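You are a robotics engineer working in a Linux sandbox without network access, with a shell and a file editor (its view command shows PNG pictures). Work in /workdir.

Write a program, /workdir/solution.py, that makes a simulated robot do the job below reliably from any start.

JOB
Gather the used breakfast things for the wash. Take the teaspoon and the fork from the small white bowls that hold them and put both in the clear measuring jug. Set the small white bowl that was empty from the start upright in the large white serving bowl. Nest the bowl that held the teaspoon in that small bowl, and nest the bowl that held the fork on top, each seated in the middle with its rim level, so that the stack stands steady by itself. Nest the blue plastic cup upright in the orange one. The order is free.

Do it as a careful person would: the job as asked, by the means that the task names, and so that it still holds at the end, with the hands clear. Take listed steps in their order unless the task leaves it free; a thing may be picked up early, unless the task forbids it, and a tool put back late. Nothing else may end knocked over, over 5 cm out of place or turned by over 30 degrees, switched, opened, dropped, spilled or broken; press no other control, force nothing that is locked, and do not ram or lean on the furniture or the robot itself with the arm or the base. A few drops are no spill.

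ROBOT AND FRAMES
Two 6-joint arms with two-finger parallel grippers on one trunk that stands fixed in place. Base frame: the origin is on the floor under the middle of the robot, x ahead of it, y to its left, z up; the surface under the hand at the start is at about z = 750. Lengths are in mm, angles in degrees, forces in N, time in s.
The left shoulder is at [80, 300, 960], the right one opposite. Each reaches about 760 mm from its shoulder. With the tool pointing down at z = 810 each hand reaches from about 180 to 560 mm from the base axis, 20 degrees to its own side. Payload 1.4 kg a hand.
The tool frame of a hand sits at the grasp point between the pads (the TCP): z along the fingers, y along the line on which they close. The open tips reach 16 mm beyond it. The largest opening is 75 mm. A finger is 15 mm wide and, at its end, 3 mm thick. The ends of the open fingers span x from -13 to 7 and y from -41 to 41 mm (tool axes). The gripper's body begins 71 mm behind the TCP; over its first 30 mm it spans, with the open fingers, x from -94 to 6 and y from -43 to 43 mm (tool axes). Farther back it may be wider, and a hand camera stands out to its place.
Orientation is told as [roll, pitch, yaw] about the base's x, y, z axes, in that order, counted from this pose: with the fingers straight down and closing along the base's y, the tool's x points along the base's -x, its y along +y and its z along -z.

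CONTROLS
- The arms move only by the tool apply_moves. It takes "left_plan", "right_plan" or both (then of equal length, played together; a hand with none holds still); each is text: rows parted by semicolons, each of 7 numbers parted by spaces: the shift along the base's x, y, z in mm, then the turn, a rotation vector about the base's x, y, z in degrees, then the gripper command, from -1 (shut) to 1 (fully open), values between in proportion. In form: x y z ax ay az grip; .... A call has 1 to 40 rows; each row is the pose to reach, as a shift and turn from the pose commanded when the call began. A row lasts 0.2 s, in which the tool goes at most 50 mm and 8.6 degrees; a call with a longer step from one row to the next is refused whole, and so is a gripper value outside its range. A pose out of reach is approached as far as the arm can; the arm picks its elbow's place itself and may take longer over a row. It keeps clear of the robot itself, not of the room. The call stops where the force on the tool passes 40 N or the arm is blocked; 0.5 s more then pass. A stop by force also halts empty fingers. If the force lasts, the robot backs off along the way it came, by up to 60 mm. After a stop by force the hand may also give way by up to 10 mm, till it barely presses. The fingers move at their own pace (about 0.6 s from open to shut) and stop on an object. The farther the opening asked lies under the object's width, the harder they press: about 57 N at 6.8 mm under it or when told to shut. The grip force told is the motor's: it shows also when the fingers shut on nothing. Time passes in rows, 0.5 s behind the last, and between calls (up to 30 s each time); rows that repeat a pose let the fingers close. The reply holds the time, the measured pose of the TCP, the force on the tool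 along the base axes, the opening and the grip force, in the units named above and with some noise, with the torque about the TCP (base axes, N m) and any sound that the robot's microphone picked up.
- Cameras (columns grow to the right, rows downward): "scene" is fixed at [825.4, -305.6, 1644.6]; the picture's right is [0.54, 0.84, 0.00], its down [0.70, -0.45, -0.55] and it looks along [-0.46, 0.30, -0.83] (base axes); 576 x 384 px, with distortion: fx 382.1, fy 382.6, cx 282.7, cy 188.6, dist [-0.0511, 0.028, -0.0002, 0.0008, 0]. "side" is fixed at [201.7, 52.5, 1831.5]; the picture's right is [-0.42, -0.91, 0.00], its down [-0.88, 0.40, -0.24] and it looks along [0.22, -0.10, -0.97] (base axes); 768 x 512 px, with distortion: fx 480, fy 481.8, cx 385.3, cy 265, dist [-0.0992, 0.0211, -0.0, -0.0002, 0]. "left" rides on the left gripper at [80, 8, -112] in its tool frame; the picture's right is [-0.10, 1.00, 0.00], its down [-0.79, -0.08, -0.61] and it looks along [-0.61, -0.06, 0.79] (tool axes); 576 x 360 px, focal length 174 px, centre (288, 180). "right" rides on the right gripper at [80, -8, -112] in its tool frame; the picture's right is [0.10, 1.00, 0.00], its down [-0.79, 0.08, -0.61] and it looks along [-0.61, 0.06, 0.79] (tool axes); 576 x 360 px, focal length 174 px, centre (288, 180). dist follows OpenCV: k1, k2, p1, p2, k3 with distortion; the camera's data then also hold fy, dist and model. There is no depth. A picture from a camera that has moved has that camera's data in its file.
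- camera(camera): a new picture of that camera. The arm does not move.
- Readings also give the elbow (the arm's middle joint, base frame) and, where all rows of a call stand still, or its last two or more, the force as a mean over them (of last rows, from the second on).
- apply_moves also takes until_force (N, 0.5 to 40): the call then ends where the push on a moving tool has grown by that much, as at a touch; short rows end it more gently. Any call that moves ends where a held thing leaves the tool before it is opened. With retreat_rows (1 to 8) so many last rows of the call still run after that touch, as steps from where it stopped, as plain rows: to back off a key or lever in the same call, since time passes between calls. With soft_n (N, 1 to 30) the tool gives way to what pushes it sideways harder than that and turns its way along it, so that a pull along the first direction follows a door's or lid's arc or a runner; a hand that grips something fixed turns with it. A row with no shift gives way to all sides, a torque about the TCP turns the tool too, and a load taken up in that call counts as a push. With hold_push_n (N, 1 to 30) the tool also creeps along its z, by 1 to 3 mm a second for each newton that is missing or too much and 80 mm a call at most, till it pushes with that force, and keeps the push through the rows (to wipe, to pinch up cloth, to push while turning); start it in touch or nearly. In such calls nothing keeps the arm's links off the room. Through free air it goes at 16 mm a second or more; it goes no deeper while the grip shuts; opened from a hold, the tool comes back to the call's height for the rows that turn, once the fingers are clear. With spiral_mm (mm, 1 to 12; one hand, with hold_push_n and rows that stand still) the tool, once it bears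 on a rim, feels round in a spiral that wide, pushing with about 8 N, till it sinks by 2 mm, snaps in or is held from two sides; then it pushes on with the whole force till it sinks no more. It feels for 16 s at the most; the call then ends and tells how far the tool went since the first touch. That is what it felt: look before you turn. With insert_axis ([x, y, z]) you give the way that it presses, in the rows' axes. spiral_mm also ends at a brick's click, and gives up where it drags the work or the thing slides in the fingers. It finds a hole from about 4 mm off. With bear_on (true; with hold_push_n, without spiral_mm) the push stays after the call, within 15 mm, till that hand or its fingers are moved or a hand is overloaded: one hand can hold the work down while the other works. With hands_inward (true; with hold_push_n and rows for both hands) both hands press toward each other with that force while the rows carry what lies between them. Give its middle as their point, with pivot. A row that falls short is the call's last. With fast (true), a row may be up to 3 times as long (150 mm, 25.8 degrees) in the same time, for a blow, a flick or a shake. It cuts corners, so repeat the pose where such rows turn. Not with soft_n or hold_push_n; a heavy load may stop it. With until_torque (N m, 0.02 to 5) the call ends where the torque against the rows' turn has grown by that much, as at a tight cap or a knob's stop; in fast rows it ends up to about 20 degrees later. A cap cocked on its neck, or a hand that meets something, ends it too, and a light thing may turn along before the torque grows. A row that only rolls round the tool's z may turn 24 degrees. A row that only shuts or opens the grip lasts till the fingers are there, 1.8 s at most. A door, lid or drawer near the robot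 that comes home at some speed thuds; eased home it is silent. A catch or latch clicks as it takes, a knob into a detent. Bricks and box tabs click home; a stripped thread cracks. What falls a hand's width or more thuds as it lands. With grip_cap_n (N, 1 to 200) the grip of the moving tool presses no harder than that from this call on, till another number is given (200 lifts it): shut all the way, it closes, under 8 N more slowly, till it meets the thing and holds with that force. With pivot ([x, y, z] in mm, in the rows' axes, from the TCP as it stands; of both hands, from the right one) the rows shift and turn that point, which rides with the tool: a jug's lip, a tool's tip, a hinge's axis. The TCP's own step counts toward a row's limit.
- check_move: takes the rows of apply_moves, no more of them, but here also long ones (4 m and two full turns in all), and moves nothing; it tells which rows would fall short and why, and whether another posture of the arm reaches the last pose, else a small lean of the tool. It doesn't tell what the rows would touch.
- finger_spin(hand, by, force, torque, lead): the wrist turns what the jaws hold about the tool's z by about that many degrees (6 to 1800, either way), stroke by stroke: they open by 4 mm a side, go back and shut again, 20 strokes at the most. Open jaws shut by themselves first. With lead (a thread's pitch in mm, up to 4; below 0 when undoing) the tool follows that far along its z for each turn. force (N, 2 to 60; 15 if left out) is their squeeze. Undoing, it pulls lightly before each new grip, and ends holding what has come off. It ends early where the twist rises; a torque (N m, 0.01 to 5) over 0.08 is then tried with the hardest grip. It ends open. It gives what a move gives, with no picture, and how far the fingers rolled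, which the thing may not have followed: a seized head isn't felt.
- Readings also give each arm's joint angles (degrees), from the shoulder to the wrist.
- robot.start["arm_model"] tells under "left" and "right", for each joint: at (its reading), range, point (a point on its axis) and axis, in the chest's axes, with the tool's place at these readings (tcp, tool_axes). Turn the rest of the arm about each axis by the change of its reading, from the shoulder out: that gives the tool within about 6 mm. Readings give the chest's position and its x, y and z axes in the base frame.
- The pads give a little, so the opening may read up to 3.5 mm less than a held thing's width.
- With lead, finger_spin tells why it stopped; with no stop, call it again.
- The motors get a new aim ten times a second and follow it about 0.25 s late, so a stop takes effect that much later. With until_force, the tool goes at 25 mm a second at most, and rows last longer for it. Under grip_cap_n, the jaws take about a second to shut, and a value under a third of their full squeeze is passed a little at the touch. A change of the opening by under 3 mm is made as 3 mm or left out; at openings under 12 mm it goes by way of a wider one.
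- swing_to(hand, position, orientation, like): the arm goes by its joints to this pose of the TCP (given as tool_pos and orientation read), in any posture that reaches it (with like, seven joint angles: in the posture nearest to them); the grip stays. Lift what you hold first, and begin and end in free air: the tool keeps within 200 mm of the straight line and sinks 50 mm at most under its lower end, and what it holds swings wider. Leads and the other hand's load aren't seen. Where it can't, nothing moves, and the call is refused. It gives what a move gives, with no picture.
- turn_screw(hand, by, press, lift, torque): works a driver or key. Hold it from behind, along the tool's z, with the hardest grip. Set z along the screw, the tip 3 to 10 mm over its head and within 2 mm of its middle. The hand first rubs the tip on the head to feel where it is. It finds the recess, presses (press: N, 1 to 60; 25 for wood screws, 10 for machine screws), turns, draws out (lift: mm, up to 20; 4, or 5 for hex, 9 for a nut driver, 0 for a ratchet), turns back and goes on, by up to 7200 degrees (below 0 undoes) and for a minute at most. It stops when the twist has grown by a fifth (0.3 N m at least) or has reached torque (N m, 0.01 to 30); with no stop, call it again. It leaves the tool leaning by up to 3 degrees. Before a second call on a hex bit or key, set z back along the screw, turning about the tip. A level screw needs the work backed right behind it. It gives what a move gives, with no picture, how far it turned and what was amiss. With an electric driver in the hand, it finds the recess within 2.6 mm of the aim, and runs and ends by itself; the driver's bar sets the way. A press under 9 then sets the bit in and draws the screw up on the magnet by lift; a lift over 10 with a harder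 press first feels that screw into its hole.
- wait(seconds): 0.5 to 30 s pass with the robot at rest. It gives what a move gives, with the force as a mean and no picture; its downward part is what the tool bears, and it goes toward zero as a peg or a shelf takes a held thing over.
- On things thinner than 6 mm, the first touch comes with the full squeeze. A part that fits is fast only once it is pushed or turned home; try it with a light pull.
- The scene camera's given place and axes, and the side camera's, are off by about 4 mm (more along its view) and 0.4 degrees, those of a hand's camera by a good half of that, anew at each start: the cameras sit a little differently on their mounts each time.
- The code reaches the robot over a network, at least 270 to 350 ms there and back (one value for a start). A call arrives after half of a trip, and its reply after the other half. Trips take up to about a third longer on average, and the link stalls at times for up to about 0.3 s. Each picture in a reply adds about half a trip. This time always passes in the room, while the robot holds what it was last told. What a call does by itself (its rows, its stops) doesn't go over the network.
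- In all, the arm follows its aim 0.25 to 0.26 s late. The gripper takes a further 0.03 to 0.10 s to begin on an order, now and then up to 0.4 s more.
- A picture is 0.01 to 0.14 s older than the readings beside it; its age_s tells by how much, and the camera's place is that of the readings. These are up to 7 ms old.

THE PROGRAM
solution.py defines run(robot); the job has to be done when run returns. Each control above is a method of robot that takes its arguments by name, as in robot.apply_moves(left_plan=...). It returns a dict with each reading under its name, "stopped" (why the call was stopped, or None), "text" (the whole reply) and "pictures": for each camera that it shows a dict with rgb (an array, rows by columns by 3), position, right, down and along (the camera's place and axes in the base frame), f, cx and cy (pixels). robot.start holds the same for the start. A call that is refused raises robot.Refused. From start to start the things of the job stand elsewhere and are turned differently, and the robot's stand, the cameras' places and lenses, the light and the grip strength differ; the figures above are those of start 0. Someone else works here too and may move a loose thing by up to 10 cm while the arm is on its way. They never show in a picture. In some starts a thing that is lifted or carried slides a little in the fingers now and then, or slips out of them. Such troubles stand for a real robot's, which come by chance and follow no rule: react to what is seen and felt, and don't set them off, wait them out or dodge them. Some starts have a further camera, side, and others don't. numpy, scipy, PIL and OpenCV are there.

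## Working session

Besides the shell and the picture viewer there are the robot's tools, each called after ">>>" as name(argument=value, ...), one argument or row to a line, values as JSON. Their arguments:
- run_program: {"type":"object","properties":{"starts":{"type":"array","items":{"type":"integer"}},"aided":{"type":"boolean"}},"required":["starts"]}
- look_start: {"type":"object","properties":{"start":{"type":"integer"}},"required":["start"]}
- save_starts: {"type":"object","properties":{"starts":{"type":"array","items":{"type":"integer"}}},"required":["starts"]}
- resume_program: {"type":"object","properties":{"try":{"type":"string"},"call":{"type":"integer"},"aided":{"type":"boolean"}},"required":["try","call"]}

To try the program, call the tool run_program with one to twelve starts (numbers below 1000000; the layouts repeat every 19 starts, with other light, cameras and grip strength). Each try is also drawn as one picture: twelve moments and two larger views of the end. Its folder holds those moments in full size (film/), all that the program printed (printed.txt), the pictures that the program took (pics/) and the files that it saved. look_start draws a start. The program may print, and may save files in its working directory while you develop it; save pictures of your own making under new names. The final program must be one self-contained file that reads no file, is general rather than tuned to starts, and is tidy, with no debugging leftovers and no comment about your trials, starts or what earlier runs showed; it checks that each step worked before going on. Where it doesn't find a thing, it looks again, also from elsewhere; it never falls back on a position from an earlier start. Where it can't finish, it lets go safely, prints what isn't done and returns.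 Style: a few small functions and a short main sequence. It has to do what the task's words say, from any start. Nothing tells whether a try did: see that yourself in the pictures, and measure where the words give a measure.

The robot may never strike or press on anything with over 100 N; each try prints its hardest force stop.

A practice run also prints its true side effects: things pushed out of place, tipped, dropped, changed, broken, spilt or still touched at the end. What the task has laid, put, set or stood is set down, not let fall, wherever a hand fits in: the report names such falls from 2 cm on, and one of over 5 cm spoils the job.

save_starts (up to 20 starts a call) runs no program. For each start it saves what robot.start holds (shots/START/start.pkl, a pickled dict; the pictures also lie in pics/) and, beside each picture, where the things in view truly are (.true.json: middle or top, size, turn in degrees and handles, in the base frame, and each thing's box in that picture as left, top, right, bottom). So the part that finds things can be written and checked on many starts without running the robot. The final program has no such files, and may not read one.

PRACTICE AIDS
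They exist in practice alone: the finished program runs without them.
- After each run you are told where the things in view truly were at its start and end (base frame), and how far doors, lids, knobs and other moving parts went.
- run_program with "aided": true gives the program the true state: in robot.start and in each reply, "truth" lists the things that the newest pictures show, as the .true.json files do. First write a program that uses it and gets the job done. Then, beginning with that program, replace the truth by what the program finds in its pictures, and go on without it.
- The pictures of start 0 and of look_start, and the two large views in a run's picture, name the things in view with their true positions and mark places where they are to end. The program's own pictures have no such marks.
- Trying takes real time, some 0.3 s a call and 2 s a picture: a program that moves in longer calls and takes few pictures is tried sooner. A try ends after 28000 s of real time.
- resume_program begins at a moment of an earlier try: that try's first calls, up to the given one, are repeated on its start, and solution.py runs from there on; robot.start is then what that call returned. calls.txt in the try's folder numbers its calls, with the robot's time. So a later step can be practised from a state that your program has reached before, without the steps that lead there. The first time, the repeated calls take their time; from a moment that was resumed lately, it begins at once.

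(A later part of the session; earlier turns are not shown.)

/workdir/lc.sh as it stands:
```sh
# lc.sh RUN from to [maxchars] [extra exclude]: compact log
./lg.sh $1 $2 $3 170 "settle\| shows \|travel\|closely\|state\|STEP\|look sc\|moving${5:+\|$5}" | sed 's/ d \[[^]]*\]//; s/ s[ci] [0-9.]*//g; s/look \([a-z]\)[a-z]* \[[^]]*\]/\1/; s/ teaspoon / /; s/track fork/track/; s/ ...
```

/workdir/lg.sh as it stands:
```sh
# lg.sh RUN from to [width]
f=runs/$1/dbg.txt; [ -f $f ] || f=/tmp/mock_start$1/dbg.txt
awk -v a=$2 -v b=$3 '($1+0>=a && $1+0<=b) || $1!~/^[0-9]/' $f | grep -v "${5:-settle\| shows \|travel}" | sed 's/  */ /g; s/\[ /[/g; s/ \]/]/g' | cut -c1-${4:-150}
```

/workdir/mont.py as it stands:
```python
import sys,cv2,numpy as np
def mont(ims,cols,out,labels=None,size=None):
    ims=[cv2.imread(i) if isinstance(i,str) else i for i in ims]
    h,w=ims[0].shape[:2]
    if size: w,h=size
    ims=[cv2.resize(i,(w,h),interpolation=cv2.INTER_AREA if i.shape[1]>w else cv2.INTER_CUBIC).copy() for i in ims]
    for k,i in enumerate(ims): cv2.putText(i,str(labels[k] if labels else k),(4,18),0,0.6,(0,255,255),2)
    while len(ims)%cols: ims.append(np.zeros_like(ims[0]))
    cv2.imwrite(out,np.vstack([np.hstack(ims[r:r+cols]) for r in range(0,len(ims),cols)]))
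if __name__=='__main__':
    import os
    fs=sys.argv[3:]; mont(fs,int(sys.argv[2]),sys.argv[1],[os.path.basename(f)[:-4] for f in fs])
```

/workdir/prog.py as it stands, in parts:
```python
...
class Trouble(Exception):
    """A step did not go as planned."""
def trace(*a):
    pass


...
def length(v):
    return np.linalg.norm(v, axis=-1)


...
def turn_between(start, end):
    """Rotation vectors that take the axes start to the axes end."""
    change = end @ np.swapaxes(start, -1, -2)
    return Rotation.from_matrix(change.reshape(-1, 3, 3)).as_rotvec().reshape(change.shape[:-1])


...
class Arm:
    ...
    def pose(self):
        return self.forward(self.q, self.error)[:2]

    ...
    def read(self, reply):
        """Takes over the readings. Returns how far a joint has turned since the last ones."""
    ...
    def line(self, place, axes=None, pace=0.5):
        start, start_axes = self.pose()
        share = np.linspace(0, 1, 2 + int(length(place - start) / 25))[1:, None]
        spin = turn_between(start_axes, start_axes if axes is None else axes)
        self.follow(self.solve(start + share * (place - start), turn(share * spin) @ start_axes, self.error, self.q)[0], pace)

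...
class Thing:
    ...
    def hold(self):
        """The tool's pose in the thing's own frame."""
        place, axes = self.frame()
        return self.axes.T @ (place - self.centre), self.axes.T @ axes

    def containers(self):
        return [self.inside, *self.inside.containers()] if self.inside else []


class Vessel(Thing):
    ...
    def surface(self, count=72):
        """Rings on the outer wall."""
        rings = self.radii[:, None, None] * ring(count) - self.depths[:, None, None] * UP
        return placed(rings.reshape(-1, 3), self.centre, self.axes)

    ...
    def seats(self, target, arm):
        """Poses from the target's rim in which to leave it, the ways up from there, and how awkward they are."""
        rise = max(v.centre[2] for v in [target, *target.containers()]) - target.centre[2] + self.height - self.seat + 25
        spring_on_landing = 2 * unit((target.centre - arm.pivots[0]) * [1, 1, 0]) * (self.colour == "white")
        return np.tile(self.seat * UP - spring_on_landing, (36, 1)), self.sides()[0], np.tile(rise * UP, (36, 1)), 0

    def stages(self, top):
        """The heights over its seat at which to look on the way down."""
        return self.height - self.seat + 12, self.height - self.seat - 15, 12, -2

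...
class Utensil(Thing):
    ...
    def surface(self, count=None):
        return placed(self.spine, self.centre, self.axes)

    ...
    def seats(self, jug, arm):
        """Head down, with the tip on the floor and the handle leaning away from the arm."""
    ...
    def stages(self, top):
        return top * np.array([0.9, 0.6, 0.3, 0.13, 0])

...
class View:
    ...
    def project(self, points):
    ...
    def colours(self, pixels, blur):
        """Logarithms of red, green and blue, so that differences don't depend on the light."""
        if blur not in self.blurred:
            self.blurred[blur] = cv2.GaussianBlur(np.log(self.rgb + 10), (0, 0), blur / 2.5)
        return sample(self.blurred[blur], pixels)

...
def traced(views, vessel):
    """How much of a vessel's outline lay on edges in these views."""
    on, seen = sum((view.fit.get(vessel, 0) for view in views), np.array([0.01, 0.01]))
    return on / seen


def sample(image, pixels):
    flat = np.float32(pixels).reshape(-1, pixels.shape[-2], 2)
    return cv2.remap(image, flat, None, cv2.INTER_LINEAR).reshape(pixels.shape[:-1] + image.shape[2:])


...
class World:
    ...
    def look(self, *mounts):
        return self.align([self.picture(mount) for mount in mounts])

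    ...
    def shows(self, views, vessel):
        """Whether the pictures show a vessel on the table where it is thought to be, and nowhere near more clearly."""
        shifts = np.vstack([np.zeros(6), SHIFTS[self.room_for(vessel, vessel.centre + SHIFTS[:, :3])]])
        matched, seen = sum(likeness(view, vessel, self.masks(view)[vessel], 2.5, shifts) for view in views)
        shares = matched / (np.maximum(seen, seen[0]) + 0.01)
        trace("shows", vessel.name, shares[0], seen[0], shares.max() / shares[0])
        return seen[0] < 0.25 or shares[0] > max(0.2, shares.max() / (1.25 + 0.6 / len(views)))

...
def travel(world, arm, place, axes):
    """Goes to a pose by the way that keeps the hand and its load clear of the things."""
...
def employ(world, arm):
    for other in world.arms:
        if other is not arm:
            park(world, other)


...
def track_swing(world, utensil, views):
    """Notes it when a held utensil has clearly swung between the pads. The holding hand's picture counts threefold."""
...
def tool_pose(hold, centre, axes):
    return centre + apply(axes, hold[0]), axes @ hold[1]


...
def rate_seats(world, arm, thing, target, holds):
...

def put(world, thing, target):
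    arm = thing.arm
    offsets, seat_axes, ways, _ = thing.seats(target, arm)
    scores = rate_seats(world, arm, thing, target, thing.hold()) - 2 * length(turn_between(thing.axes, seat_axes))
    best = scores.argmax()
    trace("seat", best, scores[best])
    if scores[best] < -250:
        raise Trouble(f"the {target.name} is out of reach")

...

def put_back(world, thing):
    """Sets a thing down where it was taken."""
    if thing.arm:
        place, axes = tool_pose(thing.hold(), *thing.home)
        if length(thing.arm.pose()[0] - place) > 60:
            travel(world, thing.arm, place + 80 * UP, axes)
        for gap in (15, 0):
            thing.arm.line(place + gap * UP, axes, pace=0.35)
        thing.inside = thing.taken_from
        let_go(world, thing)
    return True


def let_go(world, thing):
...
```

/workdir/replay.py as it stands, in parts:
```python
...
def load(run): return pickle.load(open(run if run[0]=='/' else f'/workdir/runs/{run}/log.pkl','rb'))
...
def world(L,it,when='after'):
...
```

View /workdir/viz/a.png

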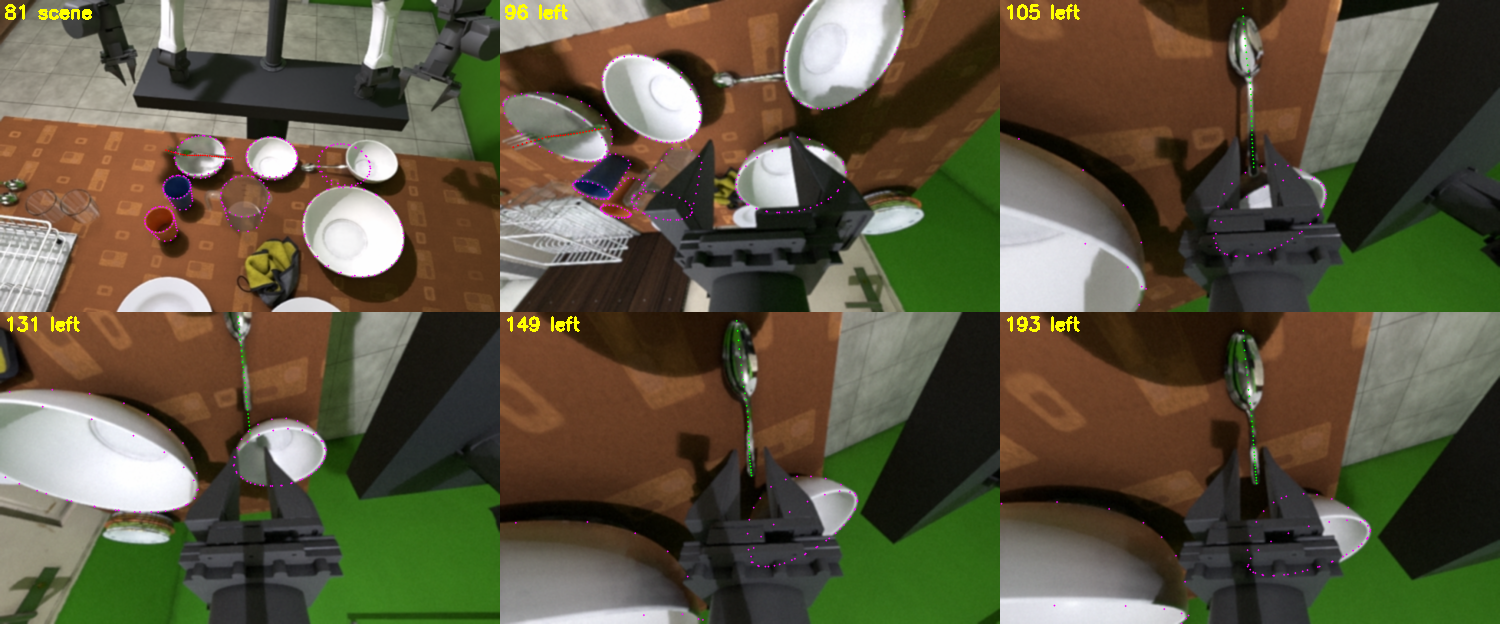

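```bash
cd /workdir && python3 - <<'EOF'
s=open('prog.py').read()
a=s.index('def put(world, thing, target):'); b=s.index('def put_back(world, thing):')
new='''def lower(world, thing, goal, top):
    """Takes a held thing down by stages, looking and correcting at each. Tells whether it got low enough to be let go."""
    arm = thing.arm
    for gap in thing.stages(top):
        for _ in range(3):
            arm.line(*goal(gap), pace=0.35)
            match = traced(world.look(arm, *world.stands), thing)
            miss = arm.pose()[0] - goal(gap)[0]
            trace("off", gap, miss, np.degrees(thing.axes[:2, 2]), match)
            if gap < 5 and gap + miss[2] < thing.highest_release - 3:
                break
            if gap > 5 and length(miss[:2]) < thing.leeway + gap / 25 and miss[2] < 14 and match > 0.4:
                break
        if miss[2] > 14 or match < 0.4:
            break
    return gap + miss[2] < thing.highest_release


def put(world, thing, target):
    arm = thing.arm
    offsets, seat_axes, ways, _ = thing.seats(target, arm)
    scores = rate_seats(world, arm, thing, target, thing.hold()) - 2 * length(turn_between(thing.axes, seat_axes))
    best = scores.argmax()
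    trace("seat", best, scores[best])
    if scores[best] < -280:
        put_back(world, thing)
        raise Trouble(f"the {target.name} is out of reach")

    def goal(gap):
        return tool_pose(thing.hold(), target.centre + offsets[best] + gap * ways[best] / ways[best, 2], seat_axes[best])
    employ(world, arm)
    travel(world, arm, *goal(ways[best, 2]))
    views = world.look(*world.stands, *world.arms)
    if not world.shows(views, [target, *target.containers()][-1]):
        raise Trouble(f"the {target.name} is not where it was")
    if isinstance(thing, Utensil):
        track_swing(world, thing, views)
    thing.inside = target
    if not lower(world, thing, goal, ways[best, 2]):
        raise Trouble(f"the {thing.name} does not go down into the {target.name}")
    let_go(world, thing)
    if isinstance(thing, Vessel):
        world.look(arm, *world.stands)
        trace("end", thing.centre - target.centre, np.degrees(thing.axes[:2, 2]))


'''
s=s[:a]+new+s[b:]
open('prog.py','w').write(s)
EOF
cat > sab.py <<'EOF'
SKIP=[]
SAB={77:[('blue cup',-150,-70,35,0,50)],
78:[('blue cup',-120,-60,35,0,-50)],
79:[('teaspoon',0,210,70,0)],
80:[('fork',0,0,150,0,0,'t'),('teaspoon',0,0,150,0,0,'t')],
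81:[('blue cup',14,0,72,0,0,'t')],
82:[('fork',-40,-30,150,0,0,'t')]}
ONLY={77:['blue cup'],78:['blue cup'],79:['teaspoon'],80:['fork','teaspoon'],81:['blue cup'],82:['fork']}
EOF
```

```text
(no output)
```

>>> run_program(
  starts=[77,78,79,80,81,82],
  aided=true,
)

```text
start 77: the program ran to its end; ended at 258 s after 142 calls; force stops 0; side effects: none; picture: runs/032_start77/film.png
truly, at the start (base frame, mm): teaspoon middle [480.0, 29.0, 814.0], turned -90.0 degrees; measuring jug middle [681.0, -96.0, 822.0], turned -8.0 degrees; fork middle [500.0, -180.0, 828.0], turned -90.0 degrees; cereal bowl middle [480.0, 240.0, 784.0], turned -90.0 degrees; serving bowl middle [700.0, 250.0, 800.0], turned -90.0 degrees; cereal bowl middle [480.0, 30.0, 784.0], turned -90.0 degrees; cereal bowl top [480.0, 240.0, 758.0], turned -90.0 degrees; cereal bowl middle [500.0, -180.0, 784.0], turned -90.0 degrees; bowl top [480.0, 30.0, 758.0], turned -90.0 degrees; plastic cup middle [737.0, -335.0, 800.0], turned 75.0 degrees; plastic beaker top [709.0, -233.0, 754.0], turned 94.0 degrees; plastic cup middle [709.0, -233.0, 800.0], turned 94.0 degrees; tumbler middle [710.0, -475.0, 796.0], turned -90.0 degrees; tumbler middle [722.0, -568.0, 796.0], turned -90.0 degrees
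truly, at the end (base frame, mm): teaspoon middle [480.0, 29.0, 814.0], turned -90.0 degrees; measuring jug middle [681.0, -96.0, 822.0], turned -8.0 degrees; fork middle [500.0, -180.0, 828.0], turned -90.0 degrees; cereal bowl middle [480.0, 240.0, 784.0], turned -90.0 degrees; serving bowl middle [700.0, 250.0, 800.0], turned -90.0 degrees; cereal bowl middle [480.0, 30.0, 784.0], turned -90.0 degrees; cereal bowl top [480.0, 240.0, 758.0], turned -90.0 degrees; cereal bowl middle [500.0, -180.0, 784.0], turned -90.0 degrees; bowl top [480.0, 30.0, 758.0], turned -90.0 degrees; plastic cup middle [711.0, -230.0, 846.0], turned -21.0 degrees; plastic beaker top [711.0, -230.0, 754.0], turned 97.0 degrees
calls 142 BAD 0 stops 0 | 73  blue cup is not in the fingers

start 78: the program ran to its end; ended at 320 s after 171 calls; force stops 0; side effects: none; picture: runs/032_start78/film.png
truly, at the start (base frame, mm): teaspoon middle [380.0, 29.0, 814.0], turned -90.0 degrees; measuring jug middle [578.0, -59.0, 822.0], turned 95.0 degrees; fork middle [400.0, -180.0, 828.0], turned -90.0 degrees; cereal bowl middle [380.0, 240.0, 784.0], turned -90.0 degrees; serving bowl middle [600.0, 250.0, 800.0], turned -90.0 degrees; cereal bowl middle [380.0, 30.0, 784.0], turned -90.0 degrees; cereal bowl top [380.0, 240.0, 758.0], turned -90.0 degrees; cereal bowl middle [400.0, -180.0, 784.0], turned -90.0 degrees; bowl top [380.0, 30.0, 758.0], turned -90.0 degrees; plastic cup middle [591.0, -304.0, 800.0], turned 90.0 degrees; plastic beaker top [645.0, -205.0, 754.0], turned -168.0 degrees; plastic cup middle [645.0, -205.0, 800.0], turned -168.0 degrees; tumbler middle [610.0, -475.0, 796.0], turned -90.0 degrees; tumbler middle [622.0, -568.0, 796.0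], turned -90.0 degrees; microfibre cloth middle [715.0, 64.0, 768.0], its own corners [[606.0, 96.0, 755.0], [715.0, 60.0, 753.0], [763.0, 23.0, 753.0], [717.0, 60.0, 791.0]], 31% lying open
truly, at the end (base frame, mm): teaspoon middle [380.0, 29.0, 814.0], turned -90.0 degrees; measuring jug middle [578.0, -59.0, 822.0], turned 95.0 degrees; fork middle [400.0, -180.0, 828.0], turned -90.0 degrees; cereal bowl middle [380.0, 240.0, 784.0], turned -90.0 degrees; serving bowl middle [600.0, 250.0, 800.0], turned -90.0 degrees; cereal bowl middle [380.0, 30.0, 784.0], turned -90.0 degrees; cereal bowl top [380.0, 240.0, 758.0], turned -90.0 degrees; cereal bowl middle [400.0, -180.0, 784.0], turned -90.0 degrees; bowl top [380.0, 30.0, 758.0], turned -90.0 degrees; plastic cup middle [646.0, -206.0, 844.0], turned 96.0 degrees; plastic beaker top [646.0, -206.0, 754.0], turned -167.0 degrees
calls 171 BAD 0 stops 0 | 77  blue cup is not in the fingers 96  blue cup is not where it was

start 79: the program ran to its end; ended at 2610 s after 829 calls; force stops 0; side effects: none; picture: runs/032_start79/film.png
truly, at the start (base frame, mm): teaspoon middle [380.0, 29.0, 814.0], turned -90.0 degrees; measuring jug middle [560.0, -45.0, 822.0], turned -90.0 degrees; fork middle [400.0, -180.0, 828.0], turned -90.0 degrees; cereal bowl middle [380.0, 240.0, 784.0], turned -90.0 degrees; serving bowl middle [600.0, 250.0, 800.0], turned -90.0 degrees; cereal bowl middle [380.0, 30.0, 784.0], turned -90.0 degrees; cereal bowl top [380.0, 240.0, 758.0], turned -90.0 degrees; cereal bowl middle [400.0, -180.0, 784.0], turned -90.0 degrees; bowl top [380.0, 30.0, 758.0], turned -90.0 degrees; plastic cup middle [538.0, -295.0, 800.0], turned 132.0 degrees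; plastic beaker top [661.0, -255.0, 754.0], turned 92.0 degrees; plastic cup middle [661.0, -255.0, 800.0], turned 92.0 degrees; tumbler middle [610.0, -475.0, 796.0], turned -90.0 degrees; tumbler middle [622.0, -568.0, 796.0], turned -90.0 degrees; microfibre cloth middle [715.0, 64.0, 768.0], its own corners [[606.0, 96.0, 755.0], [715.0, 60.0, 753.0], [763.0, 23.0, 753.0], [717.0, 60.0, 791.0]], 31% lying open
truly, at the end (base frame, mm): teaspoon middle [319.0, 174.0, 757.0], turned -50.0 degrees; measuring jug middle [560.0, -45.0, 822.0], turned -90.0 degrees; fork middle [400.0, -180.0, 828.0], turned -90.0 degrees; cereal bowl middle [380.0, 240.0, 784.0], turned -90.0 degrees; serving bowl middle [600.0, 250.0, 800.0], turned -90.0 degrees; cereal bowl middle [379.0, 31.0, 784.0], turned -94.0 degrees; cereal bowl top [380.0, 240.0, 758.0], turned -90.0 degrees; cereal bowl middle [400.0, -180.0, 784.0], turned -90.0 degrees; bowl top [379.0, 31.0, 758.0], turned -94.0 degrees; plastic cup middle [538.0, -295.0, 800.0], turned 132.0 degrees; plastic beaker top [661.0, -255.0, 754.0], turned 92.0 degrees
Not done: the teaspoon into the jug.
calls 829 BAD 0 stops 0 | 74  teaspoon is not in the fingers 112  teaspoon is not where it was 197  teaspoon is not to be seen 280  teaspoon is not to be seen 363  teaspoon is not to be seen 450  teaspoon is not to be seen 533  teaspoon is not to be seen 581  teaspoon is not in the fin

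start 80: the program ran to its end; ended at 281 s after 137 calls; force stops 0; side effects: none; picture: runs/032_start80/film.png
truly, at the start (base frame, mm): teaspoon middle [380.0, 29.0, 814.0], turned -90.0 degrees; measuring jug middle [560.0, -45.0, 822.0], turned -90.0 degrees; fork middle [400.0, -180.0, 828.0], turned -90.0 degrees; cereal bowl middle [380.0, 240.0, 784.0], turned -90.0 degrees; serving bowl middle [600.0, 250.0, 800.0], turned -90.0 degrees; cereal bowl middle [380.0, 30.0, 784.0], turned -90.0 degrees; cereal bowl top [380.0, 240.0, 758.0], turned -90.0 degrees; cereal bowl middle [400.0, -180.0, 784.0], turned -90.0 degrees; bowl top [380.0, 30.0, 758.0], turned -90.0 degrees; plastic cup middle [567.0, -257.0, 800.0], turned 34.0 degrees; plastic beaker top [670.0, -180.0, 754.0], turned -90.0 degrees; tumbler middle [610.0, -475.0, 796.0], turned -90.0 degrees; plastic cup middle [670.0, -180.0, 800.0], turned -90.0 degrees; tumbler middle [622.0, -568.0, 796.0], turned -90.0 degrees; microfibre cloth middle [715.0, 64.0, 768.0], its own corners [[606.0, 96.0, 755.0], [715.0, 60.0, 753.0], [763.0, 23.0, 753.0], [717.0, 60.0, 791.0]], 31% lying open
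truly, at the end (base frame, mm): teaspoon middle [557.0, -39.0, 806.0], turned 148.0 degrees; measuring jug middle [560.0, -44.0, 822.0], turned -90.0 degrees; fork middle [574.0, -32.0, 836.0], turned 145.0 degrees; cereal bowl middle [380.0, 240.0, 784.0], turned -90.0 degrees; serving bowl middle [600.0, 250.0, 800.0], turned -90.0 degrees; cereal bowl middle [385.0, 40.0, 784.0], turned -82.0 degrees; cereal bowl top [380.0, 240.0, 758.0], turned -90.0 degrees; cereal bowl middle [400.0, -180.0, 784.0], turned -90.0 degrees; bowl top [385.0, 40.0, 758.0], turned -82.0 degrees; plastic cup middle [567.0, -257.0, 800.0], turned 34.0 degrees; plastic beaker top [670.0, -180.0, 754.0], turned -90.0 degrees
calls 137 BAD 0 stops 0 | 75  fork is not in the fingers 124  teaspoon is not in the fingers

start 81: the program ran to its end; ended at 1541 s after 459 calls; force stops 0; side effects: none; picture: runs/032_start81/film.png
truly, at the start (base frame, mm): teaspoon middle [430.0, 79.0, 814.0], turned -90.0 degrees; measuring jug middle [642.0, -40.0, 822.0], turned -2.0 degrees; fork middle [450.0, -130.0, 828.0], turned -90.0 degrees; cereal bowl middle [430.0, 290.0, 784.0], turned -90.0 degrees; serving bowl middle [650.0, 300.0, 800.0], turned -90.0 degrees; cereal bowl middle [430.0, 80.0, 784.0], turned -90.0 degrees; cereal bowl top [430.0, 290.0, 758.0], turned -90.0 degrees; cereal bowl middle [450.0, -130.0, 784.0], turned -90.0 degrees; bowl top [430.0, 80.0, 758.0], turned -90.0 degrees; plastic cup middle [581.0, -238.0, 800.0], turned -179.0 degrees; plastic beaker top [706.0, -166.0, 754.0], turned 70.0 degrees; tumbler middle [660.0, -425.0, 796.0], turned -90.0 degrees; plastic cup middle [706.0, -166.0, 800.0], turned 70.0 degrees;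 tumbler middle [672.0, -518.0, 796.0], turned -90.0 degrees; microfibre cloth middle [765.0, 114.0, 768.0], its own corners [[656.0, 146.0, 755.0], [765.0, 110.0, 753.0], [813.0, 73.0, 753.0], [767.0, 110.0, 791.0]], 31% lying open
truly, at the end (base frame, mm): teaspoon middle [430.0, 79.0, 814.0], turned -90.0 degrees; measuring jug middle [614.0, -53.0, 822.0], turned -2.0 degrees; fork middle [450.0, -130.0, 828.0], turned -90.0 degrees; cereal bowl middle [430.0, 290.0, 784.0], turned -90.0 degrees; serving bowl middle [650.0, 300.0, 800.0], turned -90.0 degrees; cereal bowl middle [430.0, 80.0, 784.0], turned -90.0 degrees; cereal bowl top [430.0, 290.0, 758.0], turned -90.0 degrees; cereal bowl middle [450.0, -130.0, 784.0], turned -90.0 degrees; bowl top [430.0, 80.0, 758.0], turned -90.0 degrees; plastic cup middle [691.0, -166.0, 881.0], turned 137.0 degrees; plastic beaker top [706.0, -166.0, 754.0], turned 70.0 degrees
Not done: the blue cup into the orange cup.
calls 459 BAD 0 stops 0 | 83  blue cup is not in the fingers 117  blue cup is not to be seen 151  blue cup is not to be seen 185  blue cup is not to be seen 219  blue cup is not to be seen 253  blue cup is not to be seen 287  blue cup is not to be seen 321  blue cup is not to be seen 3

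start 82: the program ran to its end; ended at 325 s after 166 calls; force stops 0; side effects: none; picture: runs/032_start82/film.png
truly, at the start (base frame, mm): teaspoon middle [380.0, -71.0, 814.0], turned -90.0 degrees; measuring jug middle [560.0, -145.0, 822.0], turned -90.0 degrees; fork middle [400.0, -280.0, 828.0], turned -90.0 degrees; cereal bowl middle [380.0, 140.0, 784.0], turned -90.0 degrees; serving bowl middle [600.0, 150.0, 800.0], turned -90.0 degrees; cereal bowl middle [380.0, -70.0, 784.0], turned -90.0 degrees; cereal bowl top [380.0, 140.0, 758.0], turned -90.0 degrees; cereal bowl middle [400.0, -280.0, 784.0], turned -90.0 degrees; bowl top [380.0, -70.0, 758.0], turned -90.0 degrees; plastic cup middle [637.0, -448.0, 800.0], turned 8.0 degrees; plastic beaker top [670.0, -280.0, 754.0], turned -90.0 degrees; plastic cup middle [670.0, -280.0, 800.0], turned -90.0 degrees; tumbler middle [610.0, -575.0, 796.0], turned -90.0 degrees; hanging loop middle [754.0, -104.0, 753.0]; microfibre cloth middle [715.0, -36.0, 768.0], its own corners [[606.0, -4.0, 755.0], [715.0, -40.0, 753.0], [763.0, -77.0, 753.0], [717.0, -40.0, 791.0]], 31% lying open; tumbler middle [622.0, -668.0, 796.0], turned -90.0 degrees
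truly, at the end (base frame, mm): teaspoon middle [380.0, -71.0, 814.0], turned -90.0 degrees; measuring jug middle [560.0, -145.0, 822.0], turned -90.0 degrees; fork middle [571.0, -124.0, 836.0], turned -166.0 degrees; cereal bowl middle [380.0, 140.0, 784.0], turned -90.0 degrees; serving bowl middle [600.0, 150.0, 800.0], turned -90.0 degrees; cereal bowl middle [380.0, -70.0, 784.0], turned -90.0 degrees; cereal bowl top [380.0, 140.0, 758.0], turned -90.0 degrees; cereal bowl middle [400.0, -280.0, 784.0], turned -91.0 degrees; bowl top [380.0, -70.0, 758.0], turned -90.0 degrees; plastic cup middle [637.0, -448.0, 800.0], turned 8.0 degrees; plastic beaker top [670.0, -280.0, 754.0], turned -90.0 degrees
calls 166 BAD 0 stops 0 | 72  fork is not in the fingers
```

```bash
cd /workdir; for s in 77 78; do grep " T .*plast" runs/032_start$s/dbg.txt | sed 's/.*\(plast[^ ]* [^ ]* [^ ]*\).*/\1/' | tr '\n' ';' | cut -c1-600; echo; done; ./lg.sh 032_start79 66 135 170 "settle\| shows \|closely\|look \|state\|moving\|travel\|STEP" | sed 's/\([0-9][0-9][0-9]\)\.[0-9]*/\1/g; s/ s[ci] [0-9.]*//g; s/teaspoon //' | cut -c1-130;  ./lg.sh 032_start81 66 118 170 "settle\| shows \|closely\|look \|state\|moving\|travel\|STEP" | sed 's/\([0-9][0-9][0-9]\)\.[0-9]*/\1/g; s/ s[ci] [0-9.]*//g; s/teaspoon //' | cut -c1-130; python3 replay.py 032_start79 viz/a.png 3 81:sc 90 100 108 112 130;  python3 replay.py 032_start81 viz/b.png 3 92:sc 92:ri 98
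```

```text
plast[737,-335,800] y75 t0;plast[709,-233,800] y94 t0;plast[737,-338,838] y66 t3;plast[543,-450,800] y26 t0;plast[546,-448,845] y18 t3;plast[704,-237,908] y-21 t1;plast[710,-234,924] y-21 t1;plast[708,-232,801] y94 t1;plast[710,-232,861] y-21 t0;plast[711,-231,800] y97 t0;plast[711,-231,846] y-21 t1;plast[711,-230,800] y97 t0;

plast[591,-304,800] y90 t0;plast[645,-205,800] y-168 t0;plast[589,-307,844] y88 t0;plast[589,-307,845] y88 t0;plast[502,-317,800] y143 t0;plast[577,-298,800] y143 t0;plast[581,-302,847] y146 t2;plast[643,-209,922] y95 t1;plast[643,-209,923] y95 t1;plast[643,-205,908] y96 t1;plast[643,-204,907] y96 t1;plast[644,-203,886] y97 t0;plast[646,-206,801] y-168 t1;plast[646,-206,800] y-168 t0;plast[646,-206,844] y96 t0;

70 SABOTAGE 0 210 70 0
74 TROUBLE the is not in the fingers
81 T teasp[319,174,757] y-50 t18 z746 cerea[379,31,784] y-94 t0 z750
83 overview 0.52 [366 -2.4 788]
90 faces 0.52 [363 -95.8 770] 0.56 [362 -97. 768]
98 faces 0.55 [336 -153 758] 0.52 [346 -134 755]
98 track 0.29 0.31 [338 -142 757] [1.8 11. -1.] 2.6
98 grip left -73.8 [-0.7 0. 4.6] 8.0
103 track 0.37 0.38 [338 -141 757] [0.4 0.6 -0.1] 3.2
105 to 45 [0.5 1.2 1.]
106 track 0.37 0.38 [339 -142 756] [0.9 -1.2 -1.2] 3.5
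108 to 18 [1.6 1.8 0.2]
109 track 0.30 0.25 [342 -143 757] [2.8 -0.9 1.] 2.9
111 to 0 [-1. -2. -0.6]
112 track 0.26 0.19 [341 -144 757] [-0.9 -0.5 0.7] 3.0
112 TROUBLE the is not where it was
121 overview 0.68 [307 -127 773]
127 faces 0.51 [334 -155 757] 0.51 [335 -157 750]
133 faces 0.52 [334 -155 758] 0.52 [336 -156 751]
133 track 0.23 0.18 [337 -155 774] [2.4 0.1 16.1] -9.2
133 overview 0.69 [306 -128 772]
67 T plast[582,-238,843] y179 t1 z792
69 T plast[582,-237,843] y179 t1 z792
69 lifted 0.84 [0.5 -0.8 1.3] 0.38
74 T plast[722,-168,922] y128 t3 z870
79 SABOTAGE blue cup 14 0 72 0 0 t
83 TROUBLE the blue cup is not in the fingers
86 T plast[691,-166,881] y137 t31 z811
89 found blue cup 0.15 [766 -468 850] [0. 0. 1.] [716 -167 1013]
92 found blue cup 0.14 [670 -516 850] [0. 0. 1.] [716 -167 1013]
97 found blue cup 0.14 [670 -516 850] [0. 0. 1.] [716 -167 1013]
100 found blue cup 0.13 [766 -468 850] [0. 0. 1.] [716 -167 1013]
105 found blue cup 0.12 [670 -516 850] [0. 0. 1.] [716 -167 1013]
110 found blue cup 0.12 [766 -468 850] [0. 0. 1.] [716 -167 1013]
117 fallen 0.51 [-30.6 0.9 61.9]
117 TROUBLE the blue cup is not to be seen
```

View /workdir/viz/a.png

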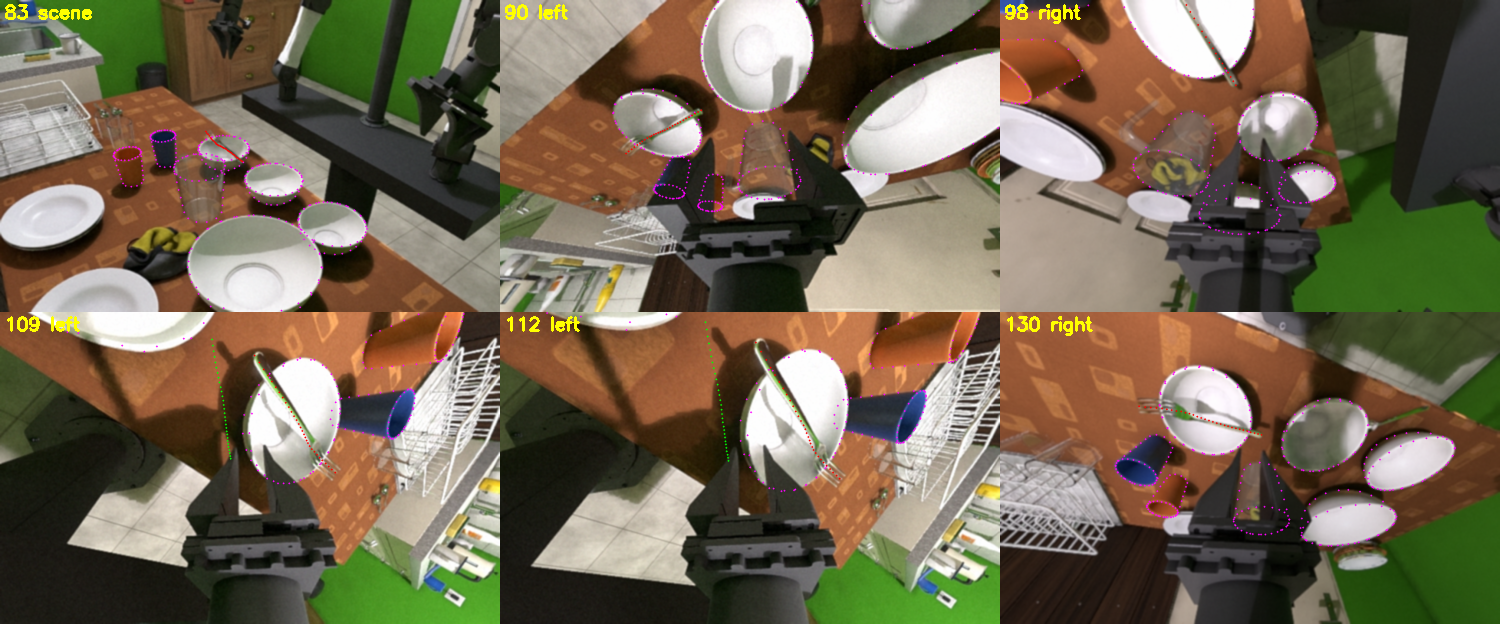

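View /workdir/viz/b.png

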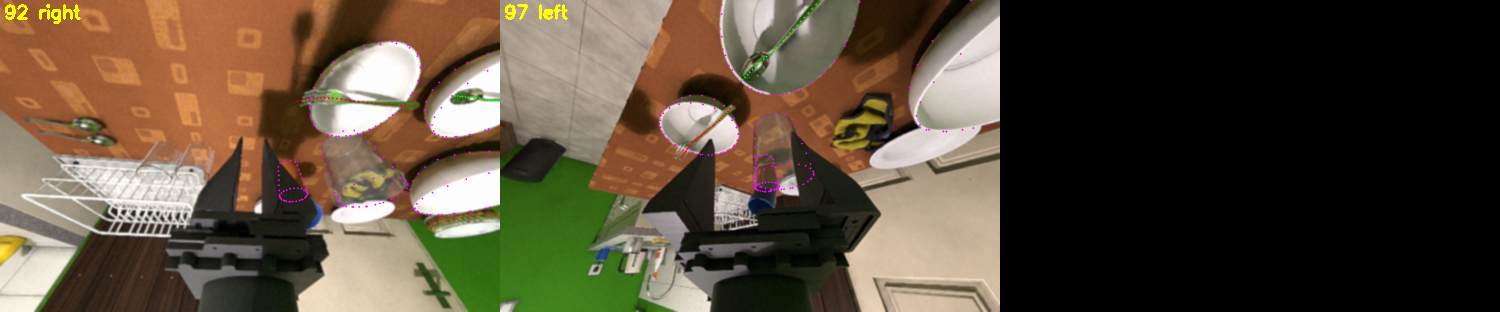

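```bash
cd /workdir && cat > an56.py <<'EOF'
import replay as R, prog as P, numpy as np
for run,calls in (('032_start79',(98,103,106,109)),('031_start76',(96,99,102,131,149)),('028_start54',range(60,130,6)),('028_start55',range(60,130,10))):
    L=R.load(run); seen=set()
    for c in calls:
        it=min(L['items'],key=lambda it:abs(it['call']-c))
        if it['call'] in seen: continue
        seen.add(it['call']); w,views=R.world(L,it)
        for u in w.cutlery:
            if u.arm or u.surface()[:,2].mean()>800 and 0: continue
            if u.lost or u.surface()[:,2].mean()>795: continue
            for v in views:
                px=v.project(u.surface()); m=P.sample(v.clear,px[None])[0]>.9
                if m.sum()<10: continue
                col=v.colours(px[None],1)[0][m]; side=v.colours(v.project(u.surface()+18*u.axes[:,1])[None],1)[0][m]
                d=col[:,2]-col[:,0]; e=side[:,2]-side[:,0]
                print(run,it['call'],v.mount.name,u.name,u.centre,'b-r %.2f (%.2f..%.2f)'%(d.mean(),*np.percentile(d,[20,80])),'beside %.2f'%e.mean(), 'g-r %.2f %.2f'%((col[:,1]-col[:,0]).mean(),(side[:,1]-side[:,0]).mean()))
EOF
python3 an56.py
```

```text
032_start79 103 left teaspoon [ 338.5 -142.   757.5] b-r -0.96 (-1.02..-0.88) beside -0.84 g-r -0.41 -0.44
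032_start79 106 left teaspoon [ 338.9 -141.5  757.4] b-r -0.93 (-0.98..-0.87) beside -0.86 g-r -0.44 -0.45
032_start79 109 left teaspoon [ 339.9 -142.6  756.2] b-r -0.96 (-1.05..-0.89) beside -1.00 g-r -0.42 -0.42
031_start76 99 left teaspoon [324.4 225.5 775.4] b-r -0.24 (-0.39..-0.04) beside -0.84 g-r -0.09 -0.42
031_start76 102 left teaspoon [321.1 226.6 778.3] b-r -0.10 (-0.13..-0.01) beside -0.72 g-r -0.00 -0.37
031_start76 131 left teaspoon [329.4 219.9 804.6] b-r -0.30 (-0.58..-0.07) beside -0.85 g-r -0.07 -0.42
031_start76 149 left teaspoon [331.3 225.4 750.9] b-r -0.17 (-0.22..-0.04) beside -0.61 g-r 0.05 -0.32
028_start54 95 right fork [ 467.6 -214.5  807.2] b-r -0.32 (-0.51..-0.16) beside -0.74 g-r 0.02 -0.29
028_start54 101 right fork [ 469.  -216.9  809.2] b-r -0.27 (-0.29..-0.16) beside -0.73 g-r 0.06 -0.28
028_start54 107 right fork [ 467.9 -212.4  807.7] b-r -0.21 (-0.23..-0.14) beside -0.72 g-r 0.07 -0.27
028_start55 99 scene teaspoon [486.8 122.2 751.6] b-r -0.40 (-0.58..-0.16) beside -0.71 g-r -0.11 -0.33
028_start55 99 left teaspoon [486.8 122.2 751.6] b-r -0.12 (-0.14..-0.08) beside -0.30 g-r 0.02 -0.12
028_start55 99 right teaspoon [486.8 122.2 751.6] b-r 0.01 (0.01..0.02) beside -0.01 g-r 0.02 0.01
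028_start55 111 scene teaspoon [486.8 122.2 751.6] b-r -0.40 (-0.58..-0.16) beside -0.71 g-r -0.11 -0.34
028_start55 111 left teaspoon [486.8 122.2 751.6] b-r -0.14 (-0.22..-0.09) beside -0.29 g-r 0.02 -0.11
028_start55 111 right teaspoon [486.8 122.2 751.6] b-r 0.01 (0.01..0.02) beside -0.01 g-r 0.02 0.01
028_start55 120 scene teaspoon [486.8 122.2 751.6] b-r -0.41 (-0.59..-0.16) beside -0.71 g-r -0.11 -0.34
028_start55 120 left teaspoon [486.8 122.2 751.6] b-r -0.13 (-0.16..-0.09) beside -0.31 g-r 0.03 -0.11
028_start55 120 right teaspoon [486.8 122.2 751.6] b-r 0.01 (0.01..0.02) beside -0.01 g-r 0.02 0.00
```

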